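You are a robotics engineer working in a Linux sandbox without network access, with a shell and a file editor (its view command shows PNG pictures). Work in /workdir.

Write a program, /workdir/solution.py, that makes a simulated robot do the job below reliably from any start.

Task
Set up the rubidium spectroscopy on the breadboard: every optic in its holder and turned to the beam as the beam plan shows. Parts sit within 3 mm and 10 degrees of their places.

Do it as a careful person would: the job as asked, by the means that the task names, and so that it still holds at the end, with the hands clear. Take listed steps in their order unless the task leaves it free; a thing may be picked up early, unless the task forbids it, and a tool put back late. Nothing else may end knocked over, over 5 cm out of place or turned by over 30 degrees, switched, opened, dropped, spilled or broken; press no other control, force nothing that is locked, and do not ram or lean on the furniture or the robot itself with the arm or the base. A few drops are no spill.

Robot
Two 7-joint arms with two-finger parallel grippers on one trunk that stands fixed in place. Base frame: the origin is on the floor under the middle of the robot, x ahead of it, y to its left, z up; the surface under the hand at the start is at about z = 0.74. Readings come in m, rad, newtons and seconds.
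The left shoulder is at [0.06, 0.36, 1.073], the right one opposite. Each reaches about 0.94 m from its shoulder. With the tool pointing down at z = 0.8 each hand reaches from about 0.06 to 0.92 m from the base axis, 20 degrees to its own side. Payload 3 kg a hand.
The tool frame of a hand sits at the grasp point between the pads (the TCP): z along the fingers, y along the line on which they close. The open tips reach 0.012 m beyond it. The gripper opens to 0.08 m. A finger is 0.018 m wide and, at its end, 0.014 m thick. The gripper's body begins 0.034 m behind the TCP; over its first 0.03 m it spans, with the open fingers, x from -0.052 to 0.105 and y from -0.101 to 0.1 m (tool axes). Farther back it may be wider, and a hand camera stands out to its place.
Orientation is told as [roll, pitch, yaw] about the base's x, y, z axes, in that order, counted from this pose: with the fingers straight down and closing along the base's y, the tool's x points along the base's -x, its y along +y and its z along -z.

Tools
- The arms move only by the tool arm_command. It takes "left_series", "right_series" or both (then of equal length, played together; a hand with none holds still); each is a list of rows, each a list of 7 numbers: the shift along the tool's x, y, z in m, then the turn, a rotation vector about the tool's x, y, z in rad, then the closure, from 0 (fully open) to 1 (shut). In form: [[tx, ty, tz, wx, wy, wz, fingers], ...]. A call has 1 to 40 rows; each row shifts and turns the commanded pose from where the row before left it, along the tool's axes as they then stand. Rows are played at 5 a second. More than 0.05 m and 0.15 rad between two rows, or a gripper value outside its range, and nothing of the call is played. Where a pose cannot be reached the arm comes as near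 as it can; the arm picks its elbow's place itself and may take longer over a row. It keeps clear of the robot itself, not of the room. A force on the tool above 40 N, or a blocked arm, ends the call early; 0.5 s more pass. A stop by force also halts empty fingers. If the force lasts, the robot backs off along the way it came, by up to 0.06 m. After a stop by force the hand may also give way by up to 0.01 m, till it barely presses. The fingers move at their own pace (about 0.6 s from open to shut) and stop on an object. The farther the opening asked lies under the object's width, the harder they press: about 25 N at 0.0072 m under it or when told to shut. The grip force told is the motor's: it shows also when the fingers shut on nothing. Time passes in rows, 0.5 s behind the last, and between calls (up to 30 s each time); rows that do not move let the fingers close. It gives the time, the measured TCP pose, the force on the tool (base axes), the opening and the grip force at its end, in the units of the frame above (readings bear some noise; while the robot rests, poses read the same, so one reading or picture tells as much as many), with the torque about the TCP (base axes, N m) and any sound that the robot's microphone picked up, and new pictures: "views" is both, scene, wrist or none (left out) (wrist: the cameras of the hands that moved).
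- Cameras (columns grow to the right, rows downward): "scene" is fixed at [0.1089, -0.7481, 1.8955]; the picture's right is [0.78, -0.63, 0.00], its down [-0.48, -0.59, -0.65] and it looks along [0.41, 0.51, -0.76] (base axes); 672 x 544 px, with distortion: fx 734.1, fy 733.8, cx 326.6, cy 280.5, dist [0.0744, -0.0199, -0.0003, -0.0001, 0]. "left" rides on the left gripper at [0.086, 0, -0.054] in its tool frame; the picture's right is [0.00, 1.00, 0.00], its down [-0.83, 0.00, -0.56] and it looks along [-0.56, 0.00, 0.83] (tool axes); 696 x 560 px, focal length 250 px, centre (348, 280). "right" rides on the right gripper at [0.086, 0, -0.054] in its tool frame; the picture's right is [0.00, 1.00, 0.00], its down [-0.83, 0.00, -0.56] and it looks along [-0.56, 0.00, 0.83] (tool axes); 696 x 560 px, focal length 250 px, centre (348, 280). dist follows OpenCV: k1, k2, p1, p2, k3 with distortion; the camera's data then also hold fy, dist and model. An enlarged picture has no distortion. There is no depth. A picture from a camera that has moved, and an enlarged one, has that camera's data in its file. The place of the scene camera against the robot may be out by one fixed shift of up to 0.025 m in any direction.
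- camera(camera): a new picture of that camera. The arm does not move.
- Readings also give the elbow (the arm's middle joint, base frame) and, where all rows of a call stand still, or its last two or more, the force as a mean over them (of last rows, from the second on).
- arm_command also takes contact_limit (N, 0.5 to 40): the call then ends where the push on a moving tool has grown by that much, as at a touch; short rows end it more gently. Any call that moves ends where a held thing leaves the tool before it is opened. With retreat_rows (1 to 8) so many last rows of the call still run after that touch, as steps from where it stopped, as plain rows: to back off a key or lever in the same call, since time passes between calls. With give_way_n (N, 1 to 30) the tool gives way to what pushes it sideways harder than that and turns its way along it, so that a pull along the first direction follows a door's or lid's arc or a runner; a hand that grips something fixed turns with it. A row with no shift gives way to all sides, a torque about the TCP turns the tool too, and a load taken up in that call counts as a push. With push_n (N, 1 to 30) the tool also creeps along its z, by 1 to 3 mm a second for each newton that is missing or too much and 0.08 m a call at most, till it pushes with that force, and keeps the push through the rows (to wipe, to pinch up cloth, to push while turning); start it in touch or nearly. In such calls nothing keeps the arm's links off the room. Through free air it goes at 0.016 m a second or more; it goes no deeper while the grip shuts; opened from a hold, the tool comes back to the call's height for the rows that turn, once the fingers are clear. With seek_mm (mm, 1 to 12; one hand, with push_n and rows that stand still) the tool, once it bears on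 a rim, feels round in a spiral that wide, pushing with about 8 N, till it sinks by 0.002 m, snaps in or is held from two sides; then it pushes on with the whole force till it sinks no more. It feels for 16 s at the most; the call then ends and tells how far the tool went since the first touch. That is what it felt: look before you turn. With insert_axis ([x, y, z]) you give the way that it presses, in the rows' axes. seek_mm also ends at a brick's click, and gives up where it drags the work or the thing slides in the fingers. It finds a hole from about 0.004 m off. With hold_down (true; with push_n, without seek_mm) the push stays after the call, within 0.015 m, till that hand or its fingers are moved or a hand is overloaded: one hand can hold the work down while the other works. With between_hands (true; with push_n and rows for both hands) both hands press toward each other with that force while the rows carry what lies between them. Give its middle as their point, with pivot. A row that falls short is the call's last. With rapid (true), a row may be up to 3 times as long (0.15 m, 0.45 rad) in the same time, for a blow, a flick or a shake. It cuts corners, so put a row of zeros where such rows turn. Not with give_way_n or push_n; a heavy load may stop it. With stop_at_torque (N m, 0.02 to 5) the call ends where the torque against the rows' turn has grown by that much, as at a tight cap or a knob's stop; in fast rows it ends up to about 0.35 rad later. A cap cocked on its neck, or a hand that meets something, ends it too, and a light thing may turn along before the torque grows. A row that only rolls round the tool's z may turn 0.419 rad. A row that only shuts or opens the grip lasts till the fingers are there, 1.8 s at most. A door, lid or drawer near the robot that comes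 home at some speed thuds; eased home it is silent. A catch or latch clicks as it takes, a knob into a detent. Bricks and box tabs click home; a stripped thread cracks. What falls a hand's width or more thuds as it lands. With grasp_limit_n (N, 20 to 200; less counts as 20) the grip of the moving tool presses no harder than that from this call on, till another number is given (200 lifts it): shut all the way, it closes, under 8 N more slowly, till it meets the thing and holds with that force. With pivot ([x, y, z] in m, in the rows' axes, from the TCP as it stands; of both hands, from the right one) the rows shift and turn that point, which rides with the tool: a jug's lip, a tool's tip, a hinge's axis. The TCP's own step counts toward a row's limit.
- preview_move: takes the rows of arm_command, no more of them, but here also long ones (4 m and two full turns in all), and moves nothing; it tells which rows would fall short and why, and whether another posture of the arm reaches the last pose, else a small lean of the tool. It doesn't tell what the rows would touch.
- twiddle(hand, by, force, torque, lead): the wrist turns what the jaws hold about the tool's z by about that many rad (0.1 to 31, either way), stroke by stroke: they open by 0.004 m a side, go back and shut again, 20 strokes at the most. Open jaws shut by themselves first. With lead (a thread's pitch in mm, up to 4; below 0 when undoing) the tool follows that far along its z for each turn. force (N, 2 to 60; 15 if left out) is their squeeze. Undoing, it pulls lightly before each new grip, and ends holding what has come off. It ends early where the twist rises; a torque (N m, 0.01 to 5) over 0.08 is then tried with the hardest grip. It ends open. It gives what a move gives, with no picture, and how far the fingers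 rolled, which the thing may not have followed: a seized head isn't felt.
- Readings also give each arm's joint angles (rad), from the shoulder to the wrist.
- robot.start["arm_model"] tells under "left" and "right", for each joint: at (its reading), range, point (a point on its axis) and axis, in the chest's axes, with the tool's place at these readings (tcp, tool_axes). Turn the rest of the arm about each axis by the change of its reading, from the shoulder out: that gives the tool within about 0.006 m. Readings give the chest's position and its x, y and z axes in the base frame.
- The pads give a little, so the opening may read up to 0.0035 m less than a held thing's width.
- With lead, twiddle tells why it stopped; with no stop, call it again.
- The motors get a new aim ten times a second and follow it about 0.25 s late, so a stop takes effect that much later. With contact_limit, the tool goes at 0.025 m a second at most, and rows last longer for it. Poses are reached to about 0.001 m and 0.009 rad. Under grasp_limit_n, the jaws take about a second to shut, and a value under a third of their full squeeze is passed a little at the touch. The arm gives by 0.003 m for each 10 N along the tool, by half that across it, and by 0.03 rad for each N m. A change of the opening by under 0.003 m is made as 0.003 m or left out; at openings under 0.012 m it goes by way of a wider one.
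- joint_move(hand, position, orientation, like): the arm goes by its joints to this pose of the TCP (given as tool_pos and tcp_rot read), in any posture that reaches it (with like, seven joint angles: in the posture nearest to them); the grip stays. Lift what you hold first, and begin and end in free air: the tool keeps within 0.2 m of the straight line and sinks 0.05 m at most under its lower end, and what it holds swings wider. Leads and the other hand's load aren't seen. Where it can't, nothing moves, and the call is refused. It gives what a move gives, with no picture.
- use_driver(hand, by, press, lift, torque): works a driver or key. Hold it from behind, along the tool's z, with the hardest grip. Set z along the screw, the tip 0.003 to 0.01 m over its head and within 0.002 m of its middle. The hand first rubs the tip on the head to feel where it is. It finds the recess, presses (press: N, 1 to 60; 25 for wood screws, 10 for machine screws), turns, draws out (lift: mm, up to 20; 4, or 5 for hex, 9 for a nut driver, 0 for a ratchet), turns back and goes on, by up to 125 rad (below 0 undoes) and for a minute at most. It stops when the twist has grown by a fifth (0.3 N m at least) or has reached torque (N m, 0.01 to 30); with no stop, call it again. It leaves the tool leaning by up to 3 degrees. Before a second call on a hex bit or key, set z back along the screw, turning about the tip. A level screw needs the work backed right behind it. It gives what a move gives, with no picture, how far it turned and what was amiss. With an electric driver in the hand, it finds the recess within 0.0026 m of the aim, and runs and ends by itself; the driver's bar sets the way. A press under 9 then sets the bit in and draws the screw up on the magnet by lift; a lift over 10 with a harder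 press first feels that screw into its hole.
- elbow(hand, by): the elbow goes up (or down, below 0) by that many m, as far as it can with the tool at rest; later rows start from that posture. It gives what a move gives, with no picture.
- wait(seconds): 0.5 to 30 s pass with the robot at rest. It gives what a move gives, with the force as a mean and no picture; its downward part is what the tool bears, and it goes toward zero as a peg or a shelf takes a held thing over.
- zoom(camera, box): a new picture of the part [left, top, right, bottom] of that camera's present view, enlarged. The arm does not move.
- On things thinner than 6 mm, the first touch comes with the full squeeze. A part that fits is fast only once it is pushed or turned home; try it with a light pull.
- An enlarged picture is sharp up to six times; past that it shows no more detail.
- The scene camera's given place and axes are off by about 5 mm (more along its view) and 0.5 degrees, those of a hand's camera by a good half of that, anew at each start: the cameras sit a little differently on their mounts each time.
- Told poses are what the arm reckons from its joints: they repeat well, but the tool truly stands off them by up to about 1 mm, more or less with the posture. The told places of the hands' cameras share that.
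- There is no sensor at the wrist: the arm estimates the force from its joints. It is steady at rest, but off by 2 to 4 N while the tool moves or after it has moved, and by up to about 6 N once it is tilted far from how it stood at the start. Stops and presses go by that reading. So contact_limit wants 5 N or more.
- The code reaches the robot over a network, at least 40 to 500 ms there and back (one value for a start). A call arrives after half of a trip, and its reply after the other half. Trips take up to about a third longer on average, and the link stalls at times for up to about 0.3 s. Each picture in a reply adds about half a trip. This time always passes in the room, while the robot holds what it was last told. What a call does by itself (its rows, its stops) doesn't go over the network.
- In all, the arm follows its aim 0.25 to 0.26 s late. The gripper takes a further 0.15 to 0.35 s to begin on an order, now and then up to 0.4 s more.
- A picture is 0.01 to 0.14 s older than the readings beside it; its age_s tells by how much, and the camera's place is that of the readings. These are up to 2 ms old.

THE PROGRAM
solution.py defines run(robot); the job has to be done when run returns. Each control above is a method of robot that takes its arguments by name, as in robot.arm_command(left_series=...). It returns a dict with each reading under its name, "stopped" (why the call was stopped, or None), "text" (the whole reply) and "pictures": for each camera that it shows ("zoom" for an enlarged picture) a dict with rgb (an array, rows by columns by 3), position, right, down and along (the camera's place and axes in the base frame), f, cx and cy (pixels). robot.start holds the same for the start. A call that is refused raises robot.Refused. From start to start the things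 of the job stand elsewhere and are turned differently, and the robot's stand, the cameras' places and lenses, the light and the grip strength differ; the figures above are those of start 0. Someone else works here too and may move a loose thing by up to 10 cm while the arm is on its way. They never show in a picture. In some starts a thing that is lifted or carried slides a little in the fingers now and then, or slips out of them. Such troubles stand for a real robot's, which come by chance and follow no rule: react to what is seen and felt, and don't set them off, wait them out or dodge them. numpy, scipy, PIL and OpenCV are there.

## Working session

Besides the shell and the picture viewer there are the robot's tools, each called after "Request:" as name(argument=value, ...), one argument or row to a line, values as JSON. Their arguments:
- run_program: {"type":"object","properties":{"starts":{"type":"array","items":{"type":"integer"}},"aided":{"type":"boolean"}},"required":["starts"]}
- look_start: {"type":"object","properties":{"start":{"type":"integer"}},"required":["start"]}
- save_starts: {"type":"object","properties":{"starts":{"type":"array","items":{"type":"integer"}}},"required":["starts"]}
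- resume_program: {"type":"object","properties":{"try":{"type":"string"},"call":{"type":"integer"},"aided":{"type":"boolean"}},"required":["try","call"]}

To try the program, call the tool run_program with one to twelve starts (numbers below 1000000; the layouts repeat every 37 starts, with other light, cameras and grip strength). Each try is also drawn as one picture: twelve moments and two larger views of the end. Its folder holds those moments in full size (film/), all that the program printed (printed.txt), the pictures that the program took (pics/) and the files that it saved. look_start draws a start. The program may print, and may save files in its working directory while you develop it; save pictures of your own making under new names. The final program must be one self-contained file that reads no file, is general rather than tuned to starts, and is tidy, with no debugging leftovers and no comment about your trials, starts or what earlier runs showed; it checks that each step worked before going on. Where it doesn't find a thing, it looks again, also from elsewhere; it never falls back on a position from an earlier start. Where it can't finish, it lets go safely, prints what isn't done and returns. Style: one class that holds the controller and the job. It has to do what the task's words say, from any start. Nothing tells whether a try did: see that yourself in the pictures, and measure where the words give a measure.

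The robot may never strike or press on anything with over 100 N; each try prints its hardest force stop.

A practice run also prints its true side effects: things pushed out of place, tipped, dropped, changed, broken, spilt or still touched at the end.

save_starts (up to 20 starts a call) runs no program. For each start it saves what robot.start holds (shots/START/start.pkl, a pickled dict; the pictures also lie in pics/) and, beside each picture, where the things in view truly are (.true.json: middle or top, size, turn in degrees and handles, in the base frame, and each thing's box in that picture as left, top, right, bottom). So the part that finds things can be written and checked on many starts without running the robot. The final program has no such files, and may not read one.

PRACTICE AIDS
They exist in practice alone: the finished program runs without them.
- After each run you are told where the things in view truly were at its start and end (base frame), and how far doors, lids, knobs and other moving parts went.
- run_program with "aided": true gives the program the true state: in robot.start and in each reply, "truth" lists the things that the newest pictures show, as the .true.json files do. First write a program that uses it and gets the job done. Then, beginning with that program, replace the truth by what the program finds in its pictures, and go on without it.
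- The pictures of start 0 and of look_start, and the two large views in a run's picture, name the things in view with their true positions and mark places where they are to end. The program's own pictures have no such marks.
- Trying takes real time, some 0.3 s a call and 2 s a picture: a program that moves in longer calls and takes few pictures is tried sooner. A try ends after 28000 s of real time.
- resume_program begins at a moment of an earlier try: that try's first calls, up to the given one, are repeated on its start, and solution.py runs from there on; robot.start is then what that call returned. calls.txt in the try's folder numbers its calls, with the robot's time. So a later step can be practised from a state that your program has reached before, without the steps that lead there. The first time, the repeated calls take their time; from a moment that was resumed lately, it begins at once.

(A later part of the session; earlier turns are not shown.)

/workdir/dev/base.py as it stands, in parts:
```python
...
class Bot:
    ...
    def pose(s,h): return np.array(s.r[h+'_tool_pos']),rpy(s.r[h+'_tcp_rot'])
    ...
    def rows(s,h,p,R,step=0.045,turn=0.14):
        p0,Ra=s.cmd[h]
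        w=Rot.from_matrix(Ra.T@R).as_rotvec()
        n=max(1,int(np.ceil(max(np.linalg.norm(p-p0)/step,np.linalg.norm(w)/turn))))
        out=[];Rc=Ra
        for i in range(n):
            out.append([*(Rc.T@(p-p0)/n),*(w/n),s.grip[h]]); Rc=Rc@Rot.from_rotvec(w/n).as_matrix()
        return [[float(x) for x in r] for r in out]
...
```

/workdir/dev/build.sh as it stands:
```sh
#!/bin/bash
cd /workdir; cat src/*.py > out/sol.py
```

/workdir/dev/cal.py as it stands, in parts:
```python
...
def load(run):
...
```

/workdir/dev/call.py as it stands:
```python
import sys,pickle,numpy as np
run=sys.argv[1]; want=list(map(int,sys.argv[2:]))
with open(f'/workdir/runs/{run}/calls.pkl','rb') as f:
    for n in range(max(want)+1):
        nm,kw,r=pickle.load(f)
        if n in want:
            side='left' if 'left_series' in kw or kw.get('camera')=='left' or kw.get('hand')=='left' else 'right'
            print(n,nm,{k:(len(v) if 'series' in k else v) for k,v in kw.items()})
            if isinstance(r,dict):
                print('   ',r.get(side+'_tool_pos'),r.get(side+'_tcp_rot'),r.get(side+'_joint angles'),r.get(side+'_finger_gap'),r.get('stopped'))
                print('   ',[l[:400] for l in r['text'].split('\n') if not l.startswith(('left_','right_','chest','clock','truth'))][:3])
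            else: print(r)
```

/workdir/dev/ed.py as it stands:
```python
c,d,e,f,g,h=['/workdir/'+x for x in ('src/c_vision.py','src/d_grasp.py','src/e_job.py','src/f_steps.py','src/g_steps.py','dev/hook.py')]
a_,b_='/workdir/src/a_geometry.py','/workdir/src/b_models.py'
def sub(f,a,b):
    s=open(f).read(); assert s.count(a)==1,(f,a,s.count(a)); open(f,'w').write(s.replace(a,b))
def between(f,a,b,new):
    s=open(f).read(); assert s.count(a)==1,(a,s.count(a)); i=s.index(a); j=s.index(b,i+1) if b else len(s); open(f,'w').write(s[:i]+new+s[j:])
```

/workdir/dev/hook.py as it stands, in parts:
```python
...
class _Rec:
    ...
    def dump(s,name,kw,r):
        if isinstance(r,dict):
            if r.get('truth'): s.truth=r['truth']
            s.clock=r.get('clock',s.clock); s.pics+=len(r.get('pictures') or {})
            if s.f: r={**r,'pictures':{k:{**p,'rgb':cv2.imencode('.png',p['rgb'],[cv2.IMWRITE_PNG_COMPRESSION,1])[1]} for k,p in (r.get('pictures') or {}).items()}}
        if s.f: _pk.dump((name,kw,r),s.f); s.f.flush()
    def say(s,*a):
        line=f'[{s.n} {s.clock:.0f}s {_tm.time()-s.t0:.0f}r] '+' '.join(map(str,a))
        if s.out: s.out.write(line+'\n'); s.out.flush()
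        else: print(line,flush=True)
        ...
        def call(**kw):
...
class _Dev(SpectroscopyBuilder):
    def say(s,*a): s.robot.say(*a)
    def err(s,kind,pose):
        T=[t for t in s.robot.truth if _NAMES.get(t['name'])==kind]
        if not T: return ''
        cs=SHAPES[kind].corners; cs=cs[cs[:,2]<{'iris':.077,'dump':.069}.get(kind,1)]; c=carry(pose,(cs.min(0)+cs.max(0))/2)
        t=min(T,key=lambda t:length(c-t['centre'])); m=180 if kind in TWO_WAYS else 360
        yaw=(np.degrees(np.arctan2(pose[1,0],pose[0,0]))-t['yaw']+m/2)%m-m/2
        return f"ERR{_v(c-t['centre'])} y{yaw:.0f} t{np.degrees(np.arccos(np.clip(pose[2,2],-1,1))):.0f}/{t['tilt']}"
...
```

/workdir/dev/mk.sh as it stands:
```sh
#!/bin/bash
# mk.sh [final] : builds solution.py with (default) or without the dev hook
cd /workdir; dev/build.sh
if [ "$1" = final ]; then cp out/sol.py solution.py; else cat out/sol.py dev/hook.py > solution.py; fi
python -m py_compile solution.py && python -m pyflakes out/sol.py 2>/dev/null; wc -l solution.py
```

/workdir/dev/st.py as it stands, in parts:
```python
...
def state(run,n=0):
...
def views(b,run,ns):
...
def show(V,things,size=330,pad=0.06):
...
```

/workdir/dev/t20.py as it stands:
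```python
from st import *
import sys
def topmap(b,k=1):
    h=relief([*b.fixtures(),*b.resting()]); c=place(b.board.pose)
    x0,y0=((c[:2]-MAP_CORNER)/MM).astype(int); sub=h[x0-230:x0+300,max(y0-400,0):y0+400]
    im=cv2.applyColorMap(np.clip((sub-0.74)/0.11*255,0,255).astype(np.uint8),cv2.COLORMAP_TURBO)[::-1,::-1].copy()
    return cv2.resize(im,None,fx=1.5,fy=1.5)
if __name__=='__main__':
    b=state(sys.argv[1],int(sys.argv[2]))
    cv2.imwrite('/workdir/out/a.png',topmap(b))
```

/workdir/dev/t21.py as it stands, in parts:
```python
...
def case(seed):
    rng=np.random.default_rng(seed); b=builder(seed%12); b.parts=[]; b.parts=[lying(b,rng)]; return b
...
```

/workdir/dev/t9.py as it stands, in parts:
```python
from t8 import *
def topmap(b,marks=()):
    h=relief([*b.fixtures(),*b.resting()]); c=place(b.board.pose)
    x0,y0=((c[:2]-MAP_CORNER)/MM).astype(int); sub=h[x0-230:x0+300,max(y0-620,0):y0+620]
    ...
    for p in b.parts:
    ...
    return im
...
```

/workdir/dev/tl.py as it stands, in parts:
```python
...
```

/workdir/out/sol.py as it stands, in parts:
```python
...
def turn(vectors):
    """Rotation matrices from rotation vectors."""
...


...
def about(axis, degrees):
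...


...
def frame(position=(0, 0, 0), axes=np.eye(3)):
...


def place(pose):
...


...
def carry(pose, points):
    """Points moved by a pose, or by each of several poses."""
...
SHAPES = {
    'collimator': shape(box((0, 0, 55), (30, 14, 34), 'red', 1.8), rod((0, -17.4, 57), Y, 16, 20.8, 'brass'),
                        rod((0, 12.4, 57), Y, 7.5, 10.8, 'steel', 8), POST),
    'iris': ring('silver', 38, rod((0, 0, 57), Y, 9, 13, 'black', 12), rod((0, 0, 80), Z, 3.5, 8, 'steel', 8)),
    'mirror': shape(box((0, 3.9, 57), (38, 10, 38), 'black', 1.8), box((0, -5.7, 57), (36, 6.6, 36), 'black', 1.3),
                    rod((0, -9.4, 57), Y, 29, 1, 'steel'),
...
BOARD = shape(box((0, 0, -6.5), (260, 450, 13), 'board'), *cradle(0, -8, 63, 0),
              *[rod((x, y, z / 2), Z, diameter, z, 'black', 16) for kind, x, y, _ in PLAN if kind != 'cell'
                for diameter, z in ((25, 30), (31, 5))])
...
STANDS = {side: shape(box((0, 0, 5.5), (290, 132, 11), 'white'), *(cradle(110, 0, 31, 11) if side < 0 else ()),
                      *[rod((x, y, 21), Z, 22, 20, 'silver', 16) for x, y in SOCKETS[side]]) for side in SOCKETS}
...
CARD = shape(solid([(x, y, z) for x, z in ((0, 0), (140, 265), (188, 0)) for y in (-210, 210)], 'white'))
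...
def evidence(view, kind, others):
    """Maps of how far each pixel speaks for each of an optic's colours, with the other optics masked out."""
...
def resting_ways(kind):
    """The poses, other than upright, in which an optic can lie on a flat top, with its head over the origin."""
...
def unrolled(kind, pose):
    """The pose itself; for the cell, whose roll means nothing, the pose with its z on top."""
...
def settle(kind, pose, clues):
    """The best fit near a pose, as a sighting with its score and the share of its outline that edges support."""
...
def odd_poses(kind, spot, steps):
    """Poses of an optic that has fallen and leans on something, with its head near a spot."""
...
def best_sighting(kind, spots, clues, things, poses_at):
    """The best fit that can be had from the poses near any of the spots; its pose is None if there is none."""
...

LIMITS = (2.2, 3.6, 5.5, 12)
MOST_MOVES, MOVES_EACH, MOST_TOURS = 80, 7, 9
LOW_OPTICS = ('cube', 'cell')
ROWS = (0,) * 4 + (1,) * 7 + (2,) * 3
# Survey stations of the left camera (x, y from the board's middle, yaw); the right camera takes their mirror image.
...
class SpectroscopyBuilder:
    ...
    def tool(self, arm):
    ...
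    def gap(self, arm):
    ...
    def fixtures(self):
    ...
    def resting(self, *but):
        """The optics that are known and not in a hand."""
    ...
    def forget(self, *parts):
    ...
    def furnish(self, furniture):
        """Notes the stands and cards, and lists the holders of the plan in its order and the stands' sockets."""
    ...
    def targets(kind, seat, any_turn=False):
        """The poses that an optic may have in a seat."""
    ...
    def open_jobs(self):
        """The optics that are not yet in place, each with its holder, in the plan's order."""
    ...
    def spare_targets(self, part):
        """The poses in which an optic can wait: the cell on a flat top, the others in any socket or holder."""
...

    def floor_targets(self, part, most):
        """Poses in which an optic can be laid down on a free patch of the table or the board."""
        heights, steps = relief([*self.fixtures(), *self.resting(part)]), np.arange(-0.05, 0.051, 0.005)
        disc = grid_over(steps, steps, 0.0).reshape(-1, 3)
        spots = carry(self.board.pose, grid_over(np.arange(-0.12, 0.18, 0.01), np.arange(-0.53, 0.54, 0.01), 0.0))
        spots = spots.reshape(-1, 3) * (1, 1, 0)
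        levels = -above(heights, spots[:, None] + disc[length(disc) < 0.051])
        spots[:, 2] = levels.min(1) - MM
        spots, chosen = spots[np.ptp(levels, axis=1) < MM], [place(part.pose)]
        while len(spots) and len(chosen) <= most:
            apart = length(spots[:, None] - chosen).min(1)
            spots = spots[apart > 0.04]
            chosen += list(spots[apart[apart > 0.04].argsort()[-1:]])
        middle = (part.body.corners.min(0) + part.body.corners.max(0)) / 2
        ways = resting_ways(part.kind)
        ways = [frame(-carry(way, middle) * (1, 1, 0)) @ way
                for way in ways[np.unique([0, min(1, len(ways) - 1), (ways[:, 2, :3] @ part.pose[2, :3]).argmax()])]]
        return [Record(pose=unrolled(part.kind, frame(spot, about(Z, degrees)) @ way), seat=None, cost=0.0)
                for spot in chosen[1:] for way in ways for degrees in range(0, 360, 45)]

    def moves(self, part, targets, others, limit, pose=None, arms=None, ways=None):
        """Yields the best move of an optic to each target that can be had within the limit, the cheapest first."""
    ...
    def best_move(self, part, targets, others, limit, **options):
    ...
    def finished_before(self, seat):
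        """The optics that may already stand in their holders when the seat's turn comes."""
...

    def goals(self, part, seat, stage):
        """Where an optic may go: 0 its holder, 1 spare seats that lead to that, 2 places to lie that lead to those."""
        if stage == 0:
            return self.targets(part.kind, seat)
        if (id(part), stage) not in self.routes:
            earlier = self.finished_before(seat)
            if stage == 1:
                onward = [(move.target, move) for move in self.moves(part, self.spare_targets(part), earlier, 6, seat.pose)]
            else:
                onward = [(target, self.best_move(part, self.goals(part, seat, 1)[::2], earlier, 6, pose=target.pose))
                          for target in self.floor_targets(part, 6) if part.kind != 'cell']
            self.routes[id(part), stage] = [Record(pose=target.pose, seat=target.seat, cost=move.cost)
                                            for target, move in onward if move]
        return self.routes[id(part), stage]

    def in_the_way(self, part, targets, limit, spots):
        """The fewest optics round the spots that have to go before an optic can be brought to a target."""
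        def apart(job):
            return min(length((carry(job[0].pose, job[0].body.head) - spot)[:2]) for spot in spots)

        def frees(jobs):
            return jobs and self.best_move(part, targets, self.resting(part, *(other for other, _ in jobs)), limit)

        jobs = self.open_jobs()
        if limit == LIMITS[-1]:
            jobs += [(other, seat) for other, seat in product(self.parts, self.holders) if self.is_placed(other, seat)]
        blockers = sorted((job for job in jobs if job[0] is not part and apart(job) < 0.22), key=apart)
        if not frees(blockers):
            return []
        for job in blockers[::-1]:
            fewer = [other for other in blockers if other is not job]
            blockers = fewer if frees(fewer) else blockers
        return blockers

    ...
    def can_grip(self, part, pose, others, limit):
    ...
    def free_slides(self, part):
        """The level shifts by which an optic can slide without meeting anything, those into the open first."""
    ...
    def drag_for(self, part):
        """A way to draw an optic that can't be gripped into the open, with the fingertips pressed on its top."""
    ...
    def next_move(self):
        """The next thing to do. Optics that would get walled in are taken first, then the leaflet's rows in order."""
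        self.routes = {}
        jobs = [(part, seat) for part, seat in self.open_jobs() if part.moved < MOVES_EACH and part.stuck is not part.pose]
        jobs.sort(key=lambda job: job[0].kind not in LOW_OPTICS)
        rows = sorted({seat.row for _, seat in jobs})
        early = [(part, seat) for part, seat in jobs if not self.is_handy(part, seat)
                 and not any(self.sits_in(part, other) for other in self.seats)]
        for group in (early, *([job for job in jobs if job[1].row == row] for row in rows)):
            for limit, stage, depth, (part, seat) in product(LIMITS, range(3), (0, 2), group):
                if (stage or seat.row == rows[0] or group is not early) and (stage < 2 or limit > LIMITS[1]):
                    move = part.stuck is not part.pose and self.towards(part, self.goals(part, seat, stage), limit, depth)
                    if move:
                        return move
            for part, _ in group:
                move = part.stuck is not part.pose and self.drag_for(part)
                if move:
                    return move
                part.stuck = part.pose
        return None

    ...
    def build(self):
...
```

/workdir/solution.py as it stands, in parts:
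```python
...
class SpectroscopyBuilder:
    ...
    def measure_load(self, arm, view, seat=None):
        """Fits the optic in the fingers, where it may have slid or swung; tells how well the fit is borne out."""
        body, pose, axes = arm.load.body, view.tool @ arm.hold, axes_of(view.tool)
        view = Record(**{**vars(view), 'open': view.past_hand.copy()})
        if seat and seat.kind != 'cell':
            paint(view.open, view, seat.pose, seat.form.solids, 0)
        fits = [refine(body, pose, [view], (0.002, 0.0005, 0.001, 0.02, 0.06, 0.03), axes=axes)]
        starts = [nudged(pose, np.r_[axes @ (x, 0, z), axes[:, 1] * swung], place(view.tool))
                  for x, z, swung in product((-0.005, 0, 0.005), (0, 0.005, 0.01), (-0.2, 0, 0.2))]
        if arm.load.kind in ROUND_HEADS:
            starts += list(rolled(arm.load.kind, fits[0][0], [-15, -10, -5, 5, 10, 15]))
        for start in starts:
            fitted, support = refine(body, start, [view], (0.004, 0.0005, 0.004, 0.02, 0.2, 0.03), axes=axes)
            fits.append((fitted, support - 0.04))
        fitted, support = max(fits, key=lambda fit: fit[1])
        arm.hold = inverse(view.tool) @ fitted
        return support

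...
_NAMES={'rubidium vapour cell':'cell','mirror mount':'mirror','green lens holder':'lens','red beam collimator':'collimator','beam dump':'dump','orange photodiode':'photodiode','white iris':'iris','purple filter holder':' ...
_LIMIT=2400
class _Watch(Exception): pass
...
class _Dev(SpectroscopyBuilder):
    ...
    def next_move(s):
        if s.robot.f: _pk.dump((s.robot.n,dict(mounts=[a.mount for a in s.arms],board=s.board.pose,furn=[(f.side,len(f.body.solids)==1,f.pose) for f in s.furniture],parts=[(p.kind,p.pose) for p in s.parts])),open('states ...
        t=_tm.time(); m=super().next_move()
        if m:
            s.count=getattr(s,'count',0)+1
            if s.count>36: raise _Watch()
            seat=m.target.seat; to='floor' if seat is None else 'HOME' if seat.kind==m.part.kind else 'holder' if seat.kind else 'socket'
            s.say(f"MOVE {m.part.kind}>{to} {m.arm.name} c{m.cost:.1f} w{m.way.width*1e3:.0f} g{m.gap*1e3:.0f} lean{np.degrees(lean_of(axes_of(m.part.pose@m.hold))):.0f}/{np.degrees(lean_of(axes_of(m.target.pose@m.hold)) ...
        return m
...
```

```bash
cd /workdir/dev && cat > x.py <<'E'
from t21 import *
from t9 import topmap
b=case(59); p=b.parts[0]; print(p.pose.round(3)); 
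for k in SHAPES:
    print(k,[tuple(w[2,:3].round(2).tolist()) for w in resting_ways(k)])
cv2.imwrite('/workdir/out/a.png',topmap(b))
part,seat=b.open_jobs()[0]; b.routes={}
for st in (1,2):
    G=b.goals(part,seat,st); print(st,len(G)); 
    if st==2: print([(tuple((place(t.pose)*1e3).round().tolist()),tuple(t.pose[2,:3].round(1).tolist()),round(t.cost,1)) for t in G][:60])
print(b.can_grip(p,p.pose,[],12))
E
python x.py
```

```text
[[ 0.879 -0.301 -0.37   0.526]
 [ 0.147 -0.567  0.811 -0.169]
 [-0.454 -0.767 -0.454  0.788]
 [ 0.     0.     0.     1.   ]]
collimator [(1.0, 0.0, 0.0), (-1.0, 0.0, 0.0), (0.74, -0.68, 0.0), (-0.74, -0.68, 0.0), (0.0, -0.98, 0.21), (0.11, 0.91, 0.4)]
iris [(0.0, -1.0, 0.0), (0.97, 0.0, 0.23), (-0.0, -0.0, -1.0)]
mirror [(0.0, 1.0, 0.0), (0.99, 0.12, -0.0), (-0.99, 0.12, -0.0), (0.32, -0.89, 0.32), (0.77, -0.56, 0.32), (-0.45, -0.77, -0.45)]
dump [(-0.99, 0.0, 0.13), (0.99, 0.0, 0.13), (0.0, -0.98, 0.21), (0.0, 0.99, 0.12), (0.0, 0.22, -0.98), (0.0, -0.53, -0.85)]
blue waveplate [(0.0, -1.0, 0.0), (-0.98, 0.0, 0.22), (0.2, 0.0, -0.98)]
yellow waveplate [(0.0, -1.0, 0.0), (-0.98, 0.0, 0.22), (0.2, 0.0, -0.98)]
lens [(0.0, -1.0, 0.0), (-0.98, 0.0, 0.22), (0.2, 0.0, -0.98)]
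cube [(0.96, 0.0, -0.27), (0.0, 0.96, -0.27), (-0.66, 0.66, -0.36), (0.66, 0.66, -0.36), (0.65, 0.65, 0.38), (-0.65, 0.65, 0.38)]
cell [(0.0, -0.87, 0.5)]
filter [(0.0, 1.0, -0.03), (-1.0, 0.0, 0.0), (-0.0, -0.0, -1.0)]
photodiode [(0.0, -1.0, 0.0), (1.0, 0.0, 0.0), (-1.0, 0.0, 0.0), (0.0, 1.0, 0.0), (0.71, -0.71, 0.0), (-0.71, -0.71, 0.0)]
1 204
2 51
[((882.0, 563.0, 750.0), (0.0, 1.0, 0.0), np.float64(1.8)), ((893.0, 590.0, 750.0), (0.0, 1.0, 0.0), np.float64(1.2)), ((882.0, 616.0, 750.0), (0.0, 1.0, 0.0), np.float64(1.2)), ((894.0, 587.0, 759.0), (1.0, 0.1, -0.0), np.float64(3.4)), ((884.0, 615.0, 759.0), (1.0, 0.1, -0.0), np.float64(3.7)), ((881.0, 560.0, 759.0), (1.0, 0.1, -0.0), np.float64(3.6)), ((882.0, -497.0, 750.0), (0.0, 1.0, 0.0), np.float64(1.1)), ((893.0, -470.0, 750.0), (0.0, 1.0, 0.0), np.float64(1.1)), ((882.0, -444.0, 750.0), (0.0, 1.0, 0.0), np.float64(1.3)), ((894.0, -473.0, 759.0), (1.0, 0.1, -0.0), np.float64(3.4)), ((884.0, -445.0, 759.0), (1.0, 0.1, -0.0), np.float64(4.0)), ((853.0, -509.0, 759.0), (1.0, 0.1, -0.0), np.float64(3.7)), ((881.0, -500.0, 759.0), (1.0, 0.1, -0.0), np.float64(3.4)), ((615.0, 192.0, 763.0), (0.0, 1.0, 0.0), np.float64(3.0)), ((642.0, 203.0, 763.0), (0.0, 1.0, 0.0), np.float64(1.4)), ((653.0, 230.0, 763.0), (0.0, 1.0, 0.0), np.float64(1.2)), ((642.0, 256.0, 763.0), (0.0, 1.0, 0.0), np.float64(1.8)), ((654.0, 227.0, 772.0), (1.0, 0.1, -0.0), np.float64(3.4)), ((613.0, 191.0, 772.0), (1.0, 0.1, -0.0), np.float64(3.5)), ((641.0, 201.0, 772.0), (1.0, 0.1, -0.0), np.float64(3.8)), ((565.0, 568.0, 750.0), (0.0, 1.0, 0.0), np.float64(1.4)), ((538.0, 556.0, 750.0), (0.0, 1.0, 0.0), np.float64(1.4)), ((527.0, 530.0, 750.0), (0.0, 1.0, 0.0), np.float64(1.1)), ((538.0, 503.0, 750.0), (0.0, 1.0, 0.0), np.float64(1.1)), ((565.0, 492.0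, 750.0), (0.0, 1.0, 0.0), np.float64(1.1)), ((592.0, 503.0, 750.0), (0.0, 1.0, 0.0), np.float64(1.1)), ((603.0, 530.0, 750.0), (0.0, 1.0, 0.0), np.float64(1.6)), ((592.0, 556.0, 750.0), (0.0, 1.0, 0.0), np.float64(1.3)), ((594.0, 555.0, 759.0), (1.0, 0.1, -0.0), np.float64(3.5)), ((568.0, 568.0, 759.0), (1.0, 0.1, -0.0), np.float64(3.5)), ((540.0, 559.0, 759.0), (1.0, 0.1, -0.0), np.float64(3.5)), ((527.0, 532.0, 759.0), (1.0, 0.1, -0.0), np.float64(3.5)), ((536.0, 504.0, 759.0), (1.0, 0.1, -0.0), np.float64(3.4)), ((563.0, 491.0, 759.0), (1.0, 0.1, -0.0), np.float64(3.4)), ((591.0, 501.0, 759.0), (1.0, 0.1, -0.0), np.float64(3.4)), ((565.0, -422.0, 750.0), (0.0, 1.0, 0.0), np.float64(1.1)), ((538.0, -434.0, 750.0), (0.0, 1.0, 0.0), np.float64(1.1)), ((527.0, -460.0, 750.0), (0.0, 1.0, 0.0), np.float64(1.1)), ((538.0, -487.0, 750.0), (0.0, 1.0, 0.0), np.float64(1.1)), ((565.0, -498.0, 750.0), (0.0, 1.0, 0.0), np.float64(1.1)), ((592.0, -487.0, 750.0), (0.0, 1.0, 0.0), np.float64(1.1)), ((592.0, -434.0, 750.0), (0.0, 1.0, 0.0), np.float64(1.1)), ((604.0, -463.0, 759.0), (1.0, 0.1, -0.0), np.float64(3.4)), ((594.0, -435.0, 759.0), (1.0, 0.1, -0.0), np.float64(3.4)), ((568.0, -422.0, 759.0), (1.0, 0.1, -0.0), np.float64(3.4)), ((540.0, -431.0, 759.0), (1.0, 0.1, -0.0), np.float64(3.4)), ((527.0, -458.0, 759.0), (1.0, 0.1, -0.0), np.float64(3.4)), ((536.0, -486.0, 759.0), (1.0, 0.1, -0.0), np.float64(3.4)), ((563.0, -499.0, 759.0), (1.0, 0.1, -0.0), np.float64(3.4)), ((591.0, -489.0, 759.0), (1.0, 0.1, -0.0), np.float64(3.5)), ((768.0, 18.0, 772.0), (1.0, 0.1, -0.0), np.float64(4.6))]
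True
```

View /workdir/out/a.png

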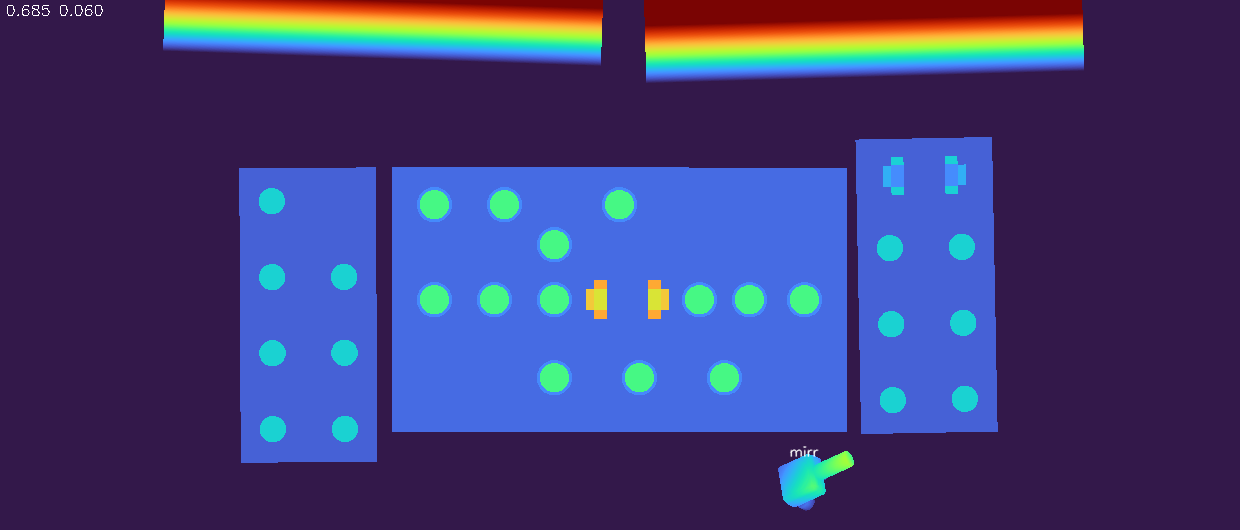

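```bash
cd /workdir/dev && cat > e1.py <<'E'
from ed import *
sub(f,"""    def floor_targets(self, part, most):
        \"\"\"Poses in which an optic can be laid down on a free patch of the table or the board.\"\"\"
""","""    def floor_targets(self, part, most):
        \"\"\"Poses in which an optic can be laid down on a free patch of the table or the board, each way up.\"\"\"
""")
sub(f,"""        ways = resting_ways(part.kind)
        ways = [frame(-carry(way, middle) * (1, 1, 0)) @ way
                for way in ways[np.unique([0, min(1, len(ways) - 1), (ways[:, 2, :3] @ part.pose[2, :3]).argmax()])]]
        return [Record(pose=unrolled(part.kind, frame(spot, about(Z, degrees)) @ way), seat=None, cost=0.0)
                for spot in chosen[1:] for way in ways for degrees in range(0, 360, 45)]
""","""        ways = [frame(-carry(way, middle) * (1, 1, 0)) @ way for way in resting_ways(part.kind)]
        return [Record(pose=unrolled(part.kind, frame(spot, about(Z, degrees)) @ way), seat=None, cost=0.6 * rank)
                for spot in chosen[1:] for rank, way in enumerate(ways) for degrees in range(0, 360, 45)]
""")
between(f,"    def goals(self","    def in_the_way","""    def goals(self, part, seat, stage):
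        \"\"\"Where an optic may go: 0 its holder, 1 seats that lead to that, 2 places to lie that lead to those, 3 any.\"\"\"
        if stage == 0:
            return self.targets(part.kind, seat)
        if (id(part), stage) not in self.routes:
            earlier = self.finished_before(seat)
            if stage == 1:
                found = [(move.target, move.cost)
                         for move in self.moves(part, self.spare_targets(part), earlier, 6, seat.pose)]
            elif stage == 2:
                onward = [(target, self.best_move(part, self.goals(part, seat, 1)[::2], earlier, 6, pose=target.pose))
                          for target in self.floor_targets(part, 6) if part.kind != 'cell' and target.cost < 1]
                found = [(target, move.cost) for target, move in onward if move]
            else:
                found = [(target, target.cost + 3 * (abs(target.pose[2, :3] @ part.pose[2, :3]) > 0.9))
                         for target in self.floor_targets(part, 8)]
            self.routes[id(part), stage] = [Record(pose=target.pose, seat=target.seat, cost=cost)
                                            for target, cost in found]
        return self.routes[id(part), stage]

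""")
sub(f,"""            for limit, stage, depth, (part, seat) in product(LIMITS, range(3), (0, 2), group):
                if (stage or seat.row == rows[0] or group is not early) and (stage < 2 or limit > LIMITS[1]):
""","""            for (limit, stage), depth, (part, seat) in product(ESCALATION, (0, 2), group):
                if stage or seat.row == rows[0] or group is not early:
""")
sub(e,"LIMITS = (2.2, 3.6, 5.5, 12)\n","""LIMITS = (2.2, 3.6, 5.5, 12)
# The limits of cost and the stages of goals with which a move is sought, in turn.
ESCALATION = (*product(LIMITS[:2], range(2)), *product(LIMITS[2:], range(3)), (LIMITS[-1], 3))
""")
E
python e1.py; export OMP_NUM_THREADS=1 OPENBLAS_NUM_THREADS=1; (python t21.py 0 17 28 > ../out/a.txt 2>&1 & sleep 2; python t21.py 31 59 60 > ../out/b.txt 2>&1; wait); cat ../out/a.txt ../out/b.txt; cat x1.py | head -40; grep -n "238\|239" ../runs/014_start8/calls.txt | head -4
```

```text
0 ok mirror [55. 18. 21.] bx0.64 DRAG[25. 25.] l0 mirr>HOME:l2.9(w38 l31/45) t35
17 ok mirror [-71. -60.  19.] bx0.73 mirr>floor:r3.6(w38 l23/60) mirr>HOME:l1.9(w38 l30/60) t23
28 ok filter [200.  29.   5.] bx0.68 filt>floor:l7.6(w13 l30/30) filt>floor:l5.4(w10 l30/60) filt>socket:l2.6(w10 l30/60) filt>HOME:l0.1 t58
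31 ok cell [32. 40. 12.] bx0.64 DRAG[19. -5.] l0 cell>HOME:l3.0(w69 l15/0) t19
59 ok mirror [-182. -185.    6.] bx0.69 mirr>floor:l4.5(w38 l27/67) mirr>HOME:l3.4(w18 l31/60) t20
60 ok mirror [203. -25.   6.] bx0.64 DRAG[-25.  43.] l30 mirr>socket:r3.7(w18 l31/60) mirr>HOME:l0.2 t25
# experiment: capture range
class X1(SpectroscopyBuilder):
    def __init__(s,robot):
        s.robot=robot; s.readings=robot.wait(seconds=0.5)
        s.arm=Record(name='left',closure=1.0,side=1); s.arm.aim=s.tool(s.arm)
    def go(s):
        a=s.arm; home=a.aim.copy(); out=open('log.txt','w')
        def say(*x): print(*x,file=out,flush=True)
        def pos(): return np.round((place(s.tool(a))-place(home))*1e3,1), np.round(np.degrees(turn_of(axes_of(s.tool(a))@axes_of(home).T)),1)
        up=frame(Z*UP)@home
        s.follow(a,[up],0.01)
        for d in OFFS:
            d=np.r_[d,0]*MM
            s.follow(a,[frame(d+Z*0.004+X*0.003)@up,frame(d)@up],0.01); p0=pos()[0]; t0=s.readings['clock']
            s.follow(a,[frame(d+Z*(UP-0.011))@home],0.0015,contact_limit=LIM); p1=pos()[0]
            say(np.round(d[:2]*1e3,1),'top',p0,'end',p1,s.readings['left_contact_force'],bool(s.readings['stopped']),round(s.readings['clock']-t0,1))
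            if s.readings['stopped']:
                t0=s.readings['clock']
                s.follow(a,[a.aim]*2,push_n=PUSH,seek_mm=SEEK,insert_axis=[float(v) for v in -a.aim[2,:3]]); a.aim=s.tool(a)
                say('   seek',*pos(),s.readings['left_contact_force'],round(s.readings['clock']-t0,1),str(s.readings['stopped'])[28:80])
            a.aim=frame(place(a.aim),axes_of(home))
            s.follow(a,[frame(Z*(up[2,3]-a.aim[2,3]))@a.aim],0.01)
def run(robot): X1(robot).go()
95:95 238.8 s arm_command
96:96 239.2 s zoom
238:238 545.9 s camera
239:239 578.0 s arm_command
```

```bash
cd /workdir && cat > dev/res_hook.py <<'E'


def run(robot):
    d=f'/workdir/runs/{RUN}/'
    first=_pk.load(open(d+'calls.pkl','rb'))[2]; first={**first,'pictures':{k:{**p,'rgb':cv2.imdecode(p['rgb'],1)} for k,p in first['pictures'].items()}}
    with open(d+'states.pkl','rb') as f:
        while True:
            try: k,s=_pk.load(f)
            except EOFError: break
            if k<=CALL: S=s
    r=_Rec(robot); r.start=first; r.f.seek(0); r.f.truncate(); r.dump('start',{},first); b=_Dev(r); b.readings=r.wait(seconds=0.5)
    for a,m in zip(b.arms,S['mounts']): a.mount=m; a.aim=b.tool(a); a.closure=0.0 if b.gap(a)>0.078 else 1-b.gap(a)/0.08
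    b.board=Record(body=BOARD,pose=S['board']); b.furnish([Record(body=CARD if c else STANDS[sd],pose=P,side=sd) for sd,c,P in S['furn']])
    b.parts=[Record(kind=k,body=SHAPES[k],pose=P,moved=0 if not ONLY or k in ONLY else 99,handy=None,stuck=None,score=0) for k,P in S['parts']]
    b.survey=lambda:None; b.count=36-MOVES
    if ONLY: b.check_board=lambda:None
    try: b.run()
    except Exception: r.say(_tb.format_exc()); print(_tb.format_exc()[-300:])
E
cat > dev/res.sh <<'E'
#!/bin/bash
# res.sh RUN CALL MOVES "kinds tuple"
cd /workdir; dev/build.sh; (cat out/sol.py dev/hook.py; echo "RUN,CALL,MOVES,ONLY='$1',$2,$3,${4:-()}"; cat dev/res_hook.py) > solution.py
E
chmod +x dev/res.sh; dev/res.sh 014_start8 238 8 "('dump','cell')"
```

```text
(no output)
```

Request:
resume_program(
  try="014_start8",
  call=238,
  aided=true,
)

```text
start 8: the program ran to its end; ended at 845 s after 83 calls; force stops 0; side effects: none; picture: runs/015_start8/film.png
truly, at the start (base frame, m): rubidium vapour cell middle [0.838, -0.075, 0.76], turned 12.0 degrees; blue waveplate middle [0.641, 0.439, 0.746], turned 153.0 degrees; mirror mount middle [0.601, 0.063, 0.791], turned 94.0 degrees; orange photodiode middle [0.642, 0.2, 0.785], turned -72.0 degrees; white iris middle [0.592, 0.274, 0.789], turned -22.0 degrees; mirror mount middle [0.831, 0.12, 0.778], turned -153.0 degrees; purple filter holder middle [0.83, -0.019, 0.777], turned 109.0 degrees; splitter cube middle [0.71, 0.092, 0.786], turned -24.0 degrees; green lens holder middle [0.841, -0.261, 0.778], turned -55.0 degrees; mirror mount middle [0.526, -0.205, 0.778], turned -106.0 degrees; red beam collimator middle [0.63, -0.137, 0.789], turned -96.0 degrees; yellow waveplate middle [0.745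, -0.148, 0.791], turned 116.0 degrees; mirror mount middle [0.511, -0.058, 0.778], turned -26.0 degrees; beam dump middle [0.634, -0.03, 0.787], turned -142.0 degrees; post stand middle [0.684, 0.314, 0.755], turned -95.0 degrees
truly, at the end (base frame, m): rubidium vapour cell middle [0.905, -0.134, 0.753], turned 118.0 degrees; blue waveplate middle [0.648, 0.354, 0.789], turned -4.0 degrees; mirror mount middle [0.601, 0.063, 0.791], turned 94.0 degrees; orange photodiode middle [0.642, 0.2, 0.785], turned -72.0 degrees; white iris middle [0.78, 0.075, 0.797], turned 0.0 degrees; mirror mount middle [0.786, 0.151, 0.797], turned -45.0 degrees; purple filter holder middle [0.631, -0.452, 0.788], turned 171.0 degrees; splitter cube middle [0.573, 0.36, 0.784], turned -154.0 degrees; green lens holder middle [0.841, -0.261, 0.778], turned -55.0 degrees; mirror mount middle [0.526, -0.205, 0.778], turned -106.0 degrees; red beam collimator middle [0.78, -0.035, 0.795], turned -180.0 degrees; yellow waveplate middle [0.745, -0.148, 0.791], turned 116.0 degrees; mirror mount middle [0.511, -0.058, 0.778], turned -26.0 degrees; beam dump middle [0.742, 0.025, 0.793], turned -91.0 degrees
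Not in place: mirror, blue waveplate, cube, cell, yellow waveplate, filter, mirror, mirror, lens, photodiode
```

```bash
cd /workdir && cut -c1-170 runs/015_start8/log.txt; python dev/tl.py 015_start8 dump 0 22 | cut -c1-200
```

```text
[1 548s 113r] DRAG cell right lean45 at(913.3 -154.6 780.5) by(-24.7 -24.7 0.0) t112
[6 591s 162r]   touch (0.7 0.7 7.0) F [0.3, -0.2, -0.6] stopped in row 3 (right hand): the force
[9 598s 172r]   LOOK AGAIN ['(890.2 -141.8 752.7)'] False
[17 611s 197r]    now cell (905.4 -132.7 753.1) up1.00 s0.00 shifted ERR(0.4 1.3 0.1) y0 t0/114
[17 611s 302r] DRAG dump left lean0 at(634.1 -57.3 797.8) by(14.1 14.1 0.0) t105
[24 662s 342r]   touch (0.3 -0.9 4.9) F [-0.8, -1.0, 0.1] stopped in row 2 (left hand): the force 
[27 668s 350r]   LOOK AGAIN ['(640.0 -40.1 767.3)'] False
[36 686s 375r]   GONE dump 4 sc-0.01 sup0.25 ERR(-7.5 -19.4 0.4) y-4 t77/78
[36 686s 377r]    now dump (633.2 19.1 758.4) up0.23 s0.49 new ERR(-0.3 0.9 0.2) y-1 t77/78
[36 686s 434r] MOVE dump>floor left c4.9 w23 g38 lean10/8 from(633.2 19.1 758.4) t57
[41 730s 471r]   meas 2 shift (0.6 -0.6 1.7) ERR(0.7 0.3 1.2) y-0 t78/78 c4.9
[46 739s 481r]   meas 3 shift (-0.2 0.1 0.4) ERR(0.6 0.3 1.3) y-0 t79/78 c4.9
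[48 744s 486r]   grip True gap20.9 F43.5
[51 752s 502r]   load s0.53 d (-0.0 0.0 0.8) (-3.2 -4.6 11.3) gap20.7 ERR(1.3 2.0 -1.4) y1 t74/76
[56 766s 527r]   put ERR(0.1 2.9 0.1) y1 t78/78
[56 766s 527r] MOVE dump>HOME left c0.8 w23 g38 lean33/45 from(565.1 416.1 746.1) t0
[60 774s 539r]   meas 2 shift (-2.5 -1.5 -1.0) ERR(-0.2 1.2 0.1) y-2 t76/78 c0.8
[65 784s 551r]   meas 3 shift (-0.0 0.1 -0.4) ERR(-0.3 1.2 -0.1) y-2 t76/78 c0.8
[67 790s 557r]   grip True gap21.1 F43.1
[70 797s 573r]   load s0.70 d (0.2 0.0 0.2) (-0.0 -0.8 0.0) gap21.1 ERR(0.6 0.5 0.5) y-1 t1/2
[72 803s 587r]   load s0.79 d (-0.5 -0.0 0.1) (0.0 -0.8 -0.1) gap21.1 ERR(0.4 0.5 0.6) y-1 t1/2
[72 803s 587r]   seat (0.0 0.0 0.0)
[75 827s 635r]   SEEK (-0.1 -0.6 -22.7) 
[76 829s 638r]   home (-0.5 -0.3 -0.6) F [-1.6, -1.2, 1.5]
[77 829s 641r]   load s0.76 d (-0.3 0.0 -0.1) (-0.0 0.2 0.0) gap21.1 ERR(0.5 -0.2 0.0) y0 t1/0
[81 836s 650r]   put ERR(0.4 1.2 0.1) y1 t0/0
0 star r 0.0 [0.5207, -0.201, 1.1147] [0.0, 0.0, 0.0] 0.0799 [((0.634, -0.03, 0.787), -142.0, 0)] 
1 wait r 547.7 [0.7236, -0.075, 0.8998] [-0.002, -0.003, 1.391] 0.0797 [((0.632, -0.035, 0.764), -173.0, 78)] 
```

```bash
cd /workdir && python dev/call.py 015_start8 5 6 7 8 24 25 | cut -c1-260; python dev/tl.py 015_start8 cell 0 20 | cut -c1-200; cd dev; cat > x.py <<'E'
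from st import *
b=state('015_start8',17); p=[p for p in b.parts if p.kind=='cell'][0]
t=time.time(); S=b.free_slides(p); print(len(S),(S[:8]*1e3).round(),time.time()-t)
d=b.drag_for(p); print(d and d.shift,time.time()-t)
E
python x.py
```

```text
5 arm_command {'right_series': 1, 'views': 'none'}
    [0.9134, -0.1547, 0.8797] [0.007, 0.779, -2.61] [-0.3, 1.374, 0.913, 1.033, -1.066, 0.365, -3.089] 0.0 None
    ["right joints allow a turn about the tool's z of: [6.109, -0.524]"]
6 arm_command {'right_series': 3, 'views': 'none', 'contact_limit': 8}
    [0.914, -0.1539, 0.7795] [-0.002, 0.789, -2.616] [-0.192, 1.611, 0.906, 0.792, -1.014, 0.297, -3.243] 0.0 stopped in row 3 (right hand): the force on the tool changed by as much as was asked; the commanded pose now lies on the row's line, as far along as t
    ["right joints allow a turn about the tool's z of: [6.283, -0.349]", "stopped in row 3 (right hand): the force on the tool changed by as much as was asked; the commanded pose now lies on the row's line, as far along as the tool got"]
7 arm_command {'right_series': 2, 'views': 'none', 'contact_limit': 16}
    [0.8885, -0.1791, 0.7775] [0.0, 0.791, -2.616] [-0.318, 1.485, 0.801, 1.058, -1.101, 0.183, -3.077] 0.0 None
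    ["right joints allow a turn about the tool's z of: [6.283, -0.524]"]
8 arm_command {'right_series': 8, 'views': 'none'}
    [0.8889, -0.1787, 0.8794] [0.0, 0.787, -2.615] [-0.396, 1.267, 0.848, 1.241, -1.073, 0.26, -3.018] 0.0 None
    ["right joints allow a turn about the tool's z of: [6.283, -0.698]"]
24 arm_command {'left_series': 2, 'views': 'none', 'contact_limit': 8}
    [0.6344, -0.0582, 0.7947] [-0.002, 0.004, 1.045] [0.335, 0.904, 0.363, 1.489, -0.387, 0.819, 1.883] 0.0 stopped in row 2 (left hand): the force on the tool changed by as much as was asked; the commanded pose now lies on the row's line, as far along as the 
    ["left joints allow a turn about the tool's z of: [5.76, -0.698]", "stopped in row 2 (left hand): the force on the tool changed by as much as was asked; the commanded pose now lies on the row's line, as far along as the tool got"]
25 arm_command {'left_series': 2, 'views': 'none', 'contact_limit': 16}
    [0.6481, -0.0438, 0.7925] [0.0, 0.004, 1.045] [0.316, 0.916, 0.356, 1.47, -0.382, 0.824, 1.85] 0.0 None
    ["left joints allow a turn about the tool's z of: [5.76, -0.698]"]
0 star r 0.0 [0.5207, -0.201, 1.1147] [0.0, 0.0, 0.0] 0.0799 [((0.838, -0.075, 0.76), 12.0, 18)] 
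1 wait r 547.7 [0.7236, -0.075, 0.8998] [-0.002, -0.003, 1.391] 0.0797 [((0.903, -0.131, 0.753), 117.0, 113)] 
6 arm_ r 590.9 [0.914, -0.1539, 0.7795] [-0.002, 0.789, -2.616] 0.0 [((0.904, -0.131, 0.752), 116.0, 105)] stopped in row 3 (right hand): the force
7 arm_ r 593.4 [0.8885, -0.1791, 0.7775] [0.0, 0.791, -2.616] 0.0 [((0.905, -0.134, 0.753), 118.0, 114)] 
88 [[-20.   0.   0.]
 [-19.   5.   0.]
 [-17.  10.   0.]
 [-30.  17.   0.]
 [-19.  -5.   0.]
 [-25.  25.   0.]
 [-34.   9.   0.]
 [-35.   0.   0.]] 0.08597898483276367
None 0.22136974334716797
```

```bash
cd /workdir && grep -n -A22 "LET GO mirror" runs/014_start0/log.txt | cut -c1-170 | head -50
```

```text
143:[341 642s 890r]   LET GO mirror gap0.0 (581.6 -304.2 925.1)
144-[342 643s 890r]   LOOK AGAIN ['(581.6 -304.2 753.0)'] False
145-[350 653s 905r]    now mirror (605.8 -341.6 753.6) up-0.03 s0.38 new ERR(3.7 1.4 -13.5) y6 t92/120
146-[350 653s 936r] MOVE lens>socket right c0.0 w38 g52 lean0/0 from(647.1 -290.7 740.3) t30
147-[353 686s 955r]   meas 1 shift (-0.5 -1.6 -0.0) ERR(0.5 -0.3 0.2) y0 t0/0 c0.0
148-[358 691s 961r]   meas 2 shift (0.2 0.9 -0.0) ERR(0.8 0.6 0.2) y0 t0/0 c0.0
149-[360 695s 964r]   grip True gap36.9 F25.3
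150-[363 702s 973r]   load s0.70 d (-0.3 -0.1 -0.1) (0.3 -0.2 -0.0) gap36.9 ERR(-0.0 1.1 0.6) y0 t1/1
151-[365 706s 981r]   load s0.76 d (-0.2 0.0 -0.0) (0.3 0.3 0.0) gap36.9 ERR(-1.1 1.1 0.6) y0 t1/1
152-[365 706s 981r]   seat (0.1 -0.0 0.0)
153-[368 713s 987r]   home (0.3 -0.5 0.3) F [0.3, -1.4, 2.5]
154-[369 713s 989r]   load s0.77 d (-0.1 0.0 0.0) (0.1 0.5 0.0) gap36.9 ERR(0.0 1.5 0.3) y0 t0/0
155-[373 718s 994r]   put ERR(-1.4 0.9 -0.2) y0 t0/0
156-[373 718s 1021r] MOVE mirror>floor right c1.5 w38 g53 lean2/0 from(605.8 -341.6 753.6) t27
157-[377 750s 1044r]   meas 2 shift (-1.5 0.3 -1.1) ERR(3.3 1.4 -14.0) y5 t91/120 c1.5
158-[382 757s 1052r]   meas 3 shift (0.0 0.0 -0.6) ERR(3.2 1.4 -14.4) y5 t91/120 c1.5
159-[384 762s 1056r]   grip True gap37.8 F24.7
160-[387 768s 1069r]   load s0.34 d (-0.6 -0.0 -0.2) (0.1 -0.5 -0.5) gap37.8 ERR(-3.9 1.4 -14.3) y0 t90/119
161-[388 775s 1080r]   touch (-0.4 0.9 2.7) F [-0.2, -1.2, 1.4] stopped in row 4 (right hand): the force
162-[392 780s 1085r]   DOUBT mirror 1 0.22 ERR(-14.4 0.4 -0.6) y-1 t92/90
163-[392 780s 1085r]   GONE mirror 1 sc0.19 sup0.37 ERR(-14.2 -1.0 -0.0) y0 t90/90
164-[392 780s 1085r]   LOOK AGAIN ['(791.8 -569.0 751.2)'] False
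165-[400 791s 1103r]   DOUBT mirror 4 0.17 ERR(-12.9 0.4 -1.1) y-1 t89/90
```

```bash
cd /workdir/dev && cat > x.py <<'E'
from st import *
run='014_start0'; b=state(run,351); p=[p for p in b.parts if p.kind=='mirror' and p.pose[2,2]<0.9][0]; b.forget(p)
V=views(b,run,range(343,351)); print(len(V))
clues=[evidence(v,'mirror',b.resting()) for v in V]; things=[*b.fixtures(),*b.resting()]
t=time.time(); odd=best_sighting('mirror',[carry(p.pose,p.body.head)],clues,things,lambda spot,steps:odd_poses('mirror',spot,steps)); print(odd.score,odd.support,b.err('mirror',odd.pose),odd.pose[2,:3],time.time()-t)
g=settle('mirror',p.pose,clues); print(g.score,g.support,g.pose[2,:3])
show(V,[(p.body,p.pose),(p.body,odd.pose)])
E
python x.py
```

```text
4
0.5084889290320146 0.5768511104810449 ERR(0.6 0.9 -0.5) y-1 t120/120 [ 0.00122612  0.86929183 -0.49429769] 2.8546478748321533
0.4388989102765747 0.4455082181580017 [ 0.03427792  0.99914487 -0.02312029]
```

View /workdir/out/a.png

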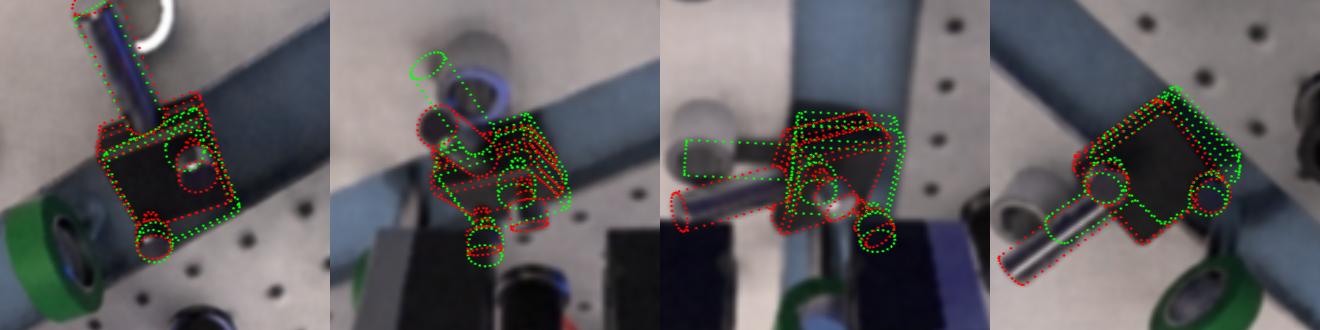

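```bash
cd /workdir/dev && cat > e1.py <<'E'
from ed import *
between(c,"    if best.score < 0.33 and not strict:",None,"""    faint = best.score < 0.33
    if (not strict) if faint else best.pose[2, 2] < 0.99:
        spots = spots[:4] if faint else [carry(best.pose, best.body.head)]
        odd = best_sighting(kind, spots, clues, things, lambda spot, steps: odd_poses(kind, spot, steps))
        if odd.score > max(best.score + 0.03, 0.25):
            return odd
    return best if best.score > (0.33 if strict else 0.2) else None
""")
E
python e1.py; cd ..; grep -h -A9 "MOVE cube" runs/014_start3/log.txt runs/014_start7/log.txt | cut -c1-150
```

```text
[208 400s 612r] MOVE cube>socket left c4.9 w20 g35 lean30/30 from(845.6 58.0 740.3) t3
[210 408s 619r]   meas 1 shift (0.5 -0.4 -0.0) ERR(0.1 -0.4 0.7) y-0 t0/0 c4.9
[215 414s 625r]   meas 2 shift (-0.9 0.0 0.3) ERR(-0.8 -0.5 1.0) y0 t0/0 c4.9
[217 418s 628r]   grip True gap19.4 F37.3
[220 423s 636r]   load s0.58 d (0.5 -0.3 0.2) (-0.0 0.5 -0.4) gap19.4 ERR(-0.2 0.2 0.0) y0 t1/0
[222 427s 643r]   load s0.55 d (-0.0 -0.1 -0.2) (-0.1 1.6 -0.3) gap19.4 ERR(-0.1 -0.7 0.3) y-0 t2/1
[222 427s 643r]   seat (0.0 0.0 0.0)
[225 434s 653r]   home (-0.7 -0.3 0.7) F [-1.1, -0.5, -0.2]
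[226 434s 654r]   load s0.39 d (0.3 0.1 -2.1) (-0.1 12.1 0.1) gap19.4 ERR(-3.1 0.1 2.0) y-0 t12/2
[228 436s 658r]   load s0.47 d (-0.3 -0.1 2.1) (0.1 -11.3 -0.5) gap19.4 ERR(-0.1 -0.1 -0.0) y0 t1/2
--
[308 590s 861r] MOVE cube>HOME left c1.9 w20 g35 lean0/0 from(758.5 259.1 751.0) t1
[311 600s 870r]   meas 1 shift (0.5 -0.8 -0.1) ERR(-0.1 -0.8 0.3) y-0 t0/0 c2.0
[316 606s 877r]   meas 2 shift (-0.1 0.1 0.7) ERR(-0.2 -0.6 1.0) y-0 t0/0 c1.9
[318 610s 880r]   grip True gap19.4 F37.0
[321 617s 895r]   load s0.61 d (-0.2 -0.2 -0.1) (-0.2 -0.0 -0.1) gap19.7 ERR(-0.9 -0.1 1.1) y0 t0/1
[323 622s 902r]   load s0.66 d (0.2 -0.2 -0.0) (-0.2 0.0 -0.2) gap19.7 ERR(-0.5 0.0 1.8) y0 t1/1
[323 622s 902r]   seat (0.1 -0.3 -0.0)
[326 629s 911r] STOPPED arm_command stopped in row 2 (left hand): it sank and bears again, or is held from two sides; the commanded pose is now the me
[326 629s 911r]   SEEK (-0.4 0.3 -22.5) : it sank and bears again, or is held from
[327 630s 913r]   home (-0.0 1.4 1.7) F [-1.4, 0.7, -1.3]
--
[193 366s 546r] MOVE cube>HOME left c1.7 w34 g42 lean0/0 from(604.1 352.0 751.4) t1
[195 372s 552r]   meas 1 shift (-0.2 -0.9 -0.1) ERR(-0.2 -0.8 0.6) y-0 t0/0 c1.7
[200 378s 558r]   meas 2 shift (-0.1 0.3 -0.1) ERR(-0.2 -0.5 0.6) y-0 t0/0 c1.7
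[202 382s 562r]   grip True gap33.5 F26.9
[205 388s 570r]   load s0.62 d (0.1 -0.2 0.2) (-0.0 0.0 -0.1) gap33.5 ERR(0.5 -0.6 0.3) y0 t0/0
[207 393s 578r]   load s0.69 d (0.0 -0.1 0.1) (-0.1 -0.0 0.1) gap33.5 ERR(0.5 -0.4 -0.1) y0 t0/0
[207 393s 578r]   seat (-0.0 -0.2 -0.0)
[210 400s 586r]   home (-0.2 0.4 0.3) F [1.4, 1.6, -1.1]
[211 400s 588r]   load s0.66 d (0.1 0.0 0.3) (-0.1 1.5 0.2) gap33.5 ERR(0.2 -0.0 -0.6) y-0 t2/0
[215 405s 593r]   put ERR(0.3 -0.1 0.4) y-0 t0/0
```

```bash
cd /workdir/dev && python - <<'E'
from ed import *
sub(g,"fits.append((fitted, support - 0.04))","fits.append((fitted, support - (0.07 if seat else 0.04)))")
sub(h,"_LIMIT=2400","_LIMIT=3600")
sub(h,"s.count>36","s.count>45")
E
sed -i 's/36-MOVES/45-MOVES/' res_hook.py; cd ..; dev/mk.sh; cp solution.py out/v016.py; rm -rf runs/008_start1/calls.pkl runs/013_*/pics
```

```text
1980 solution.py
```

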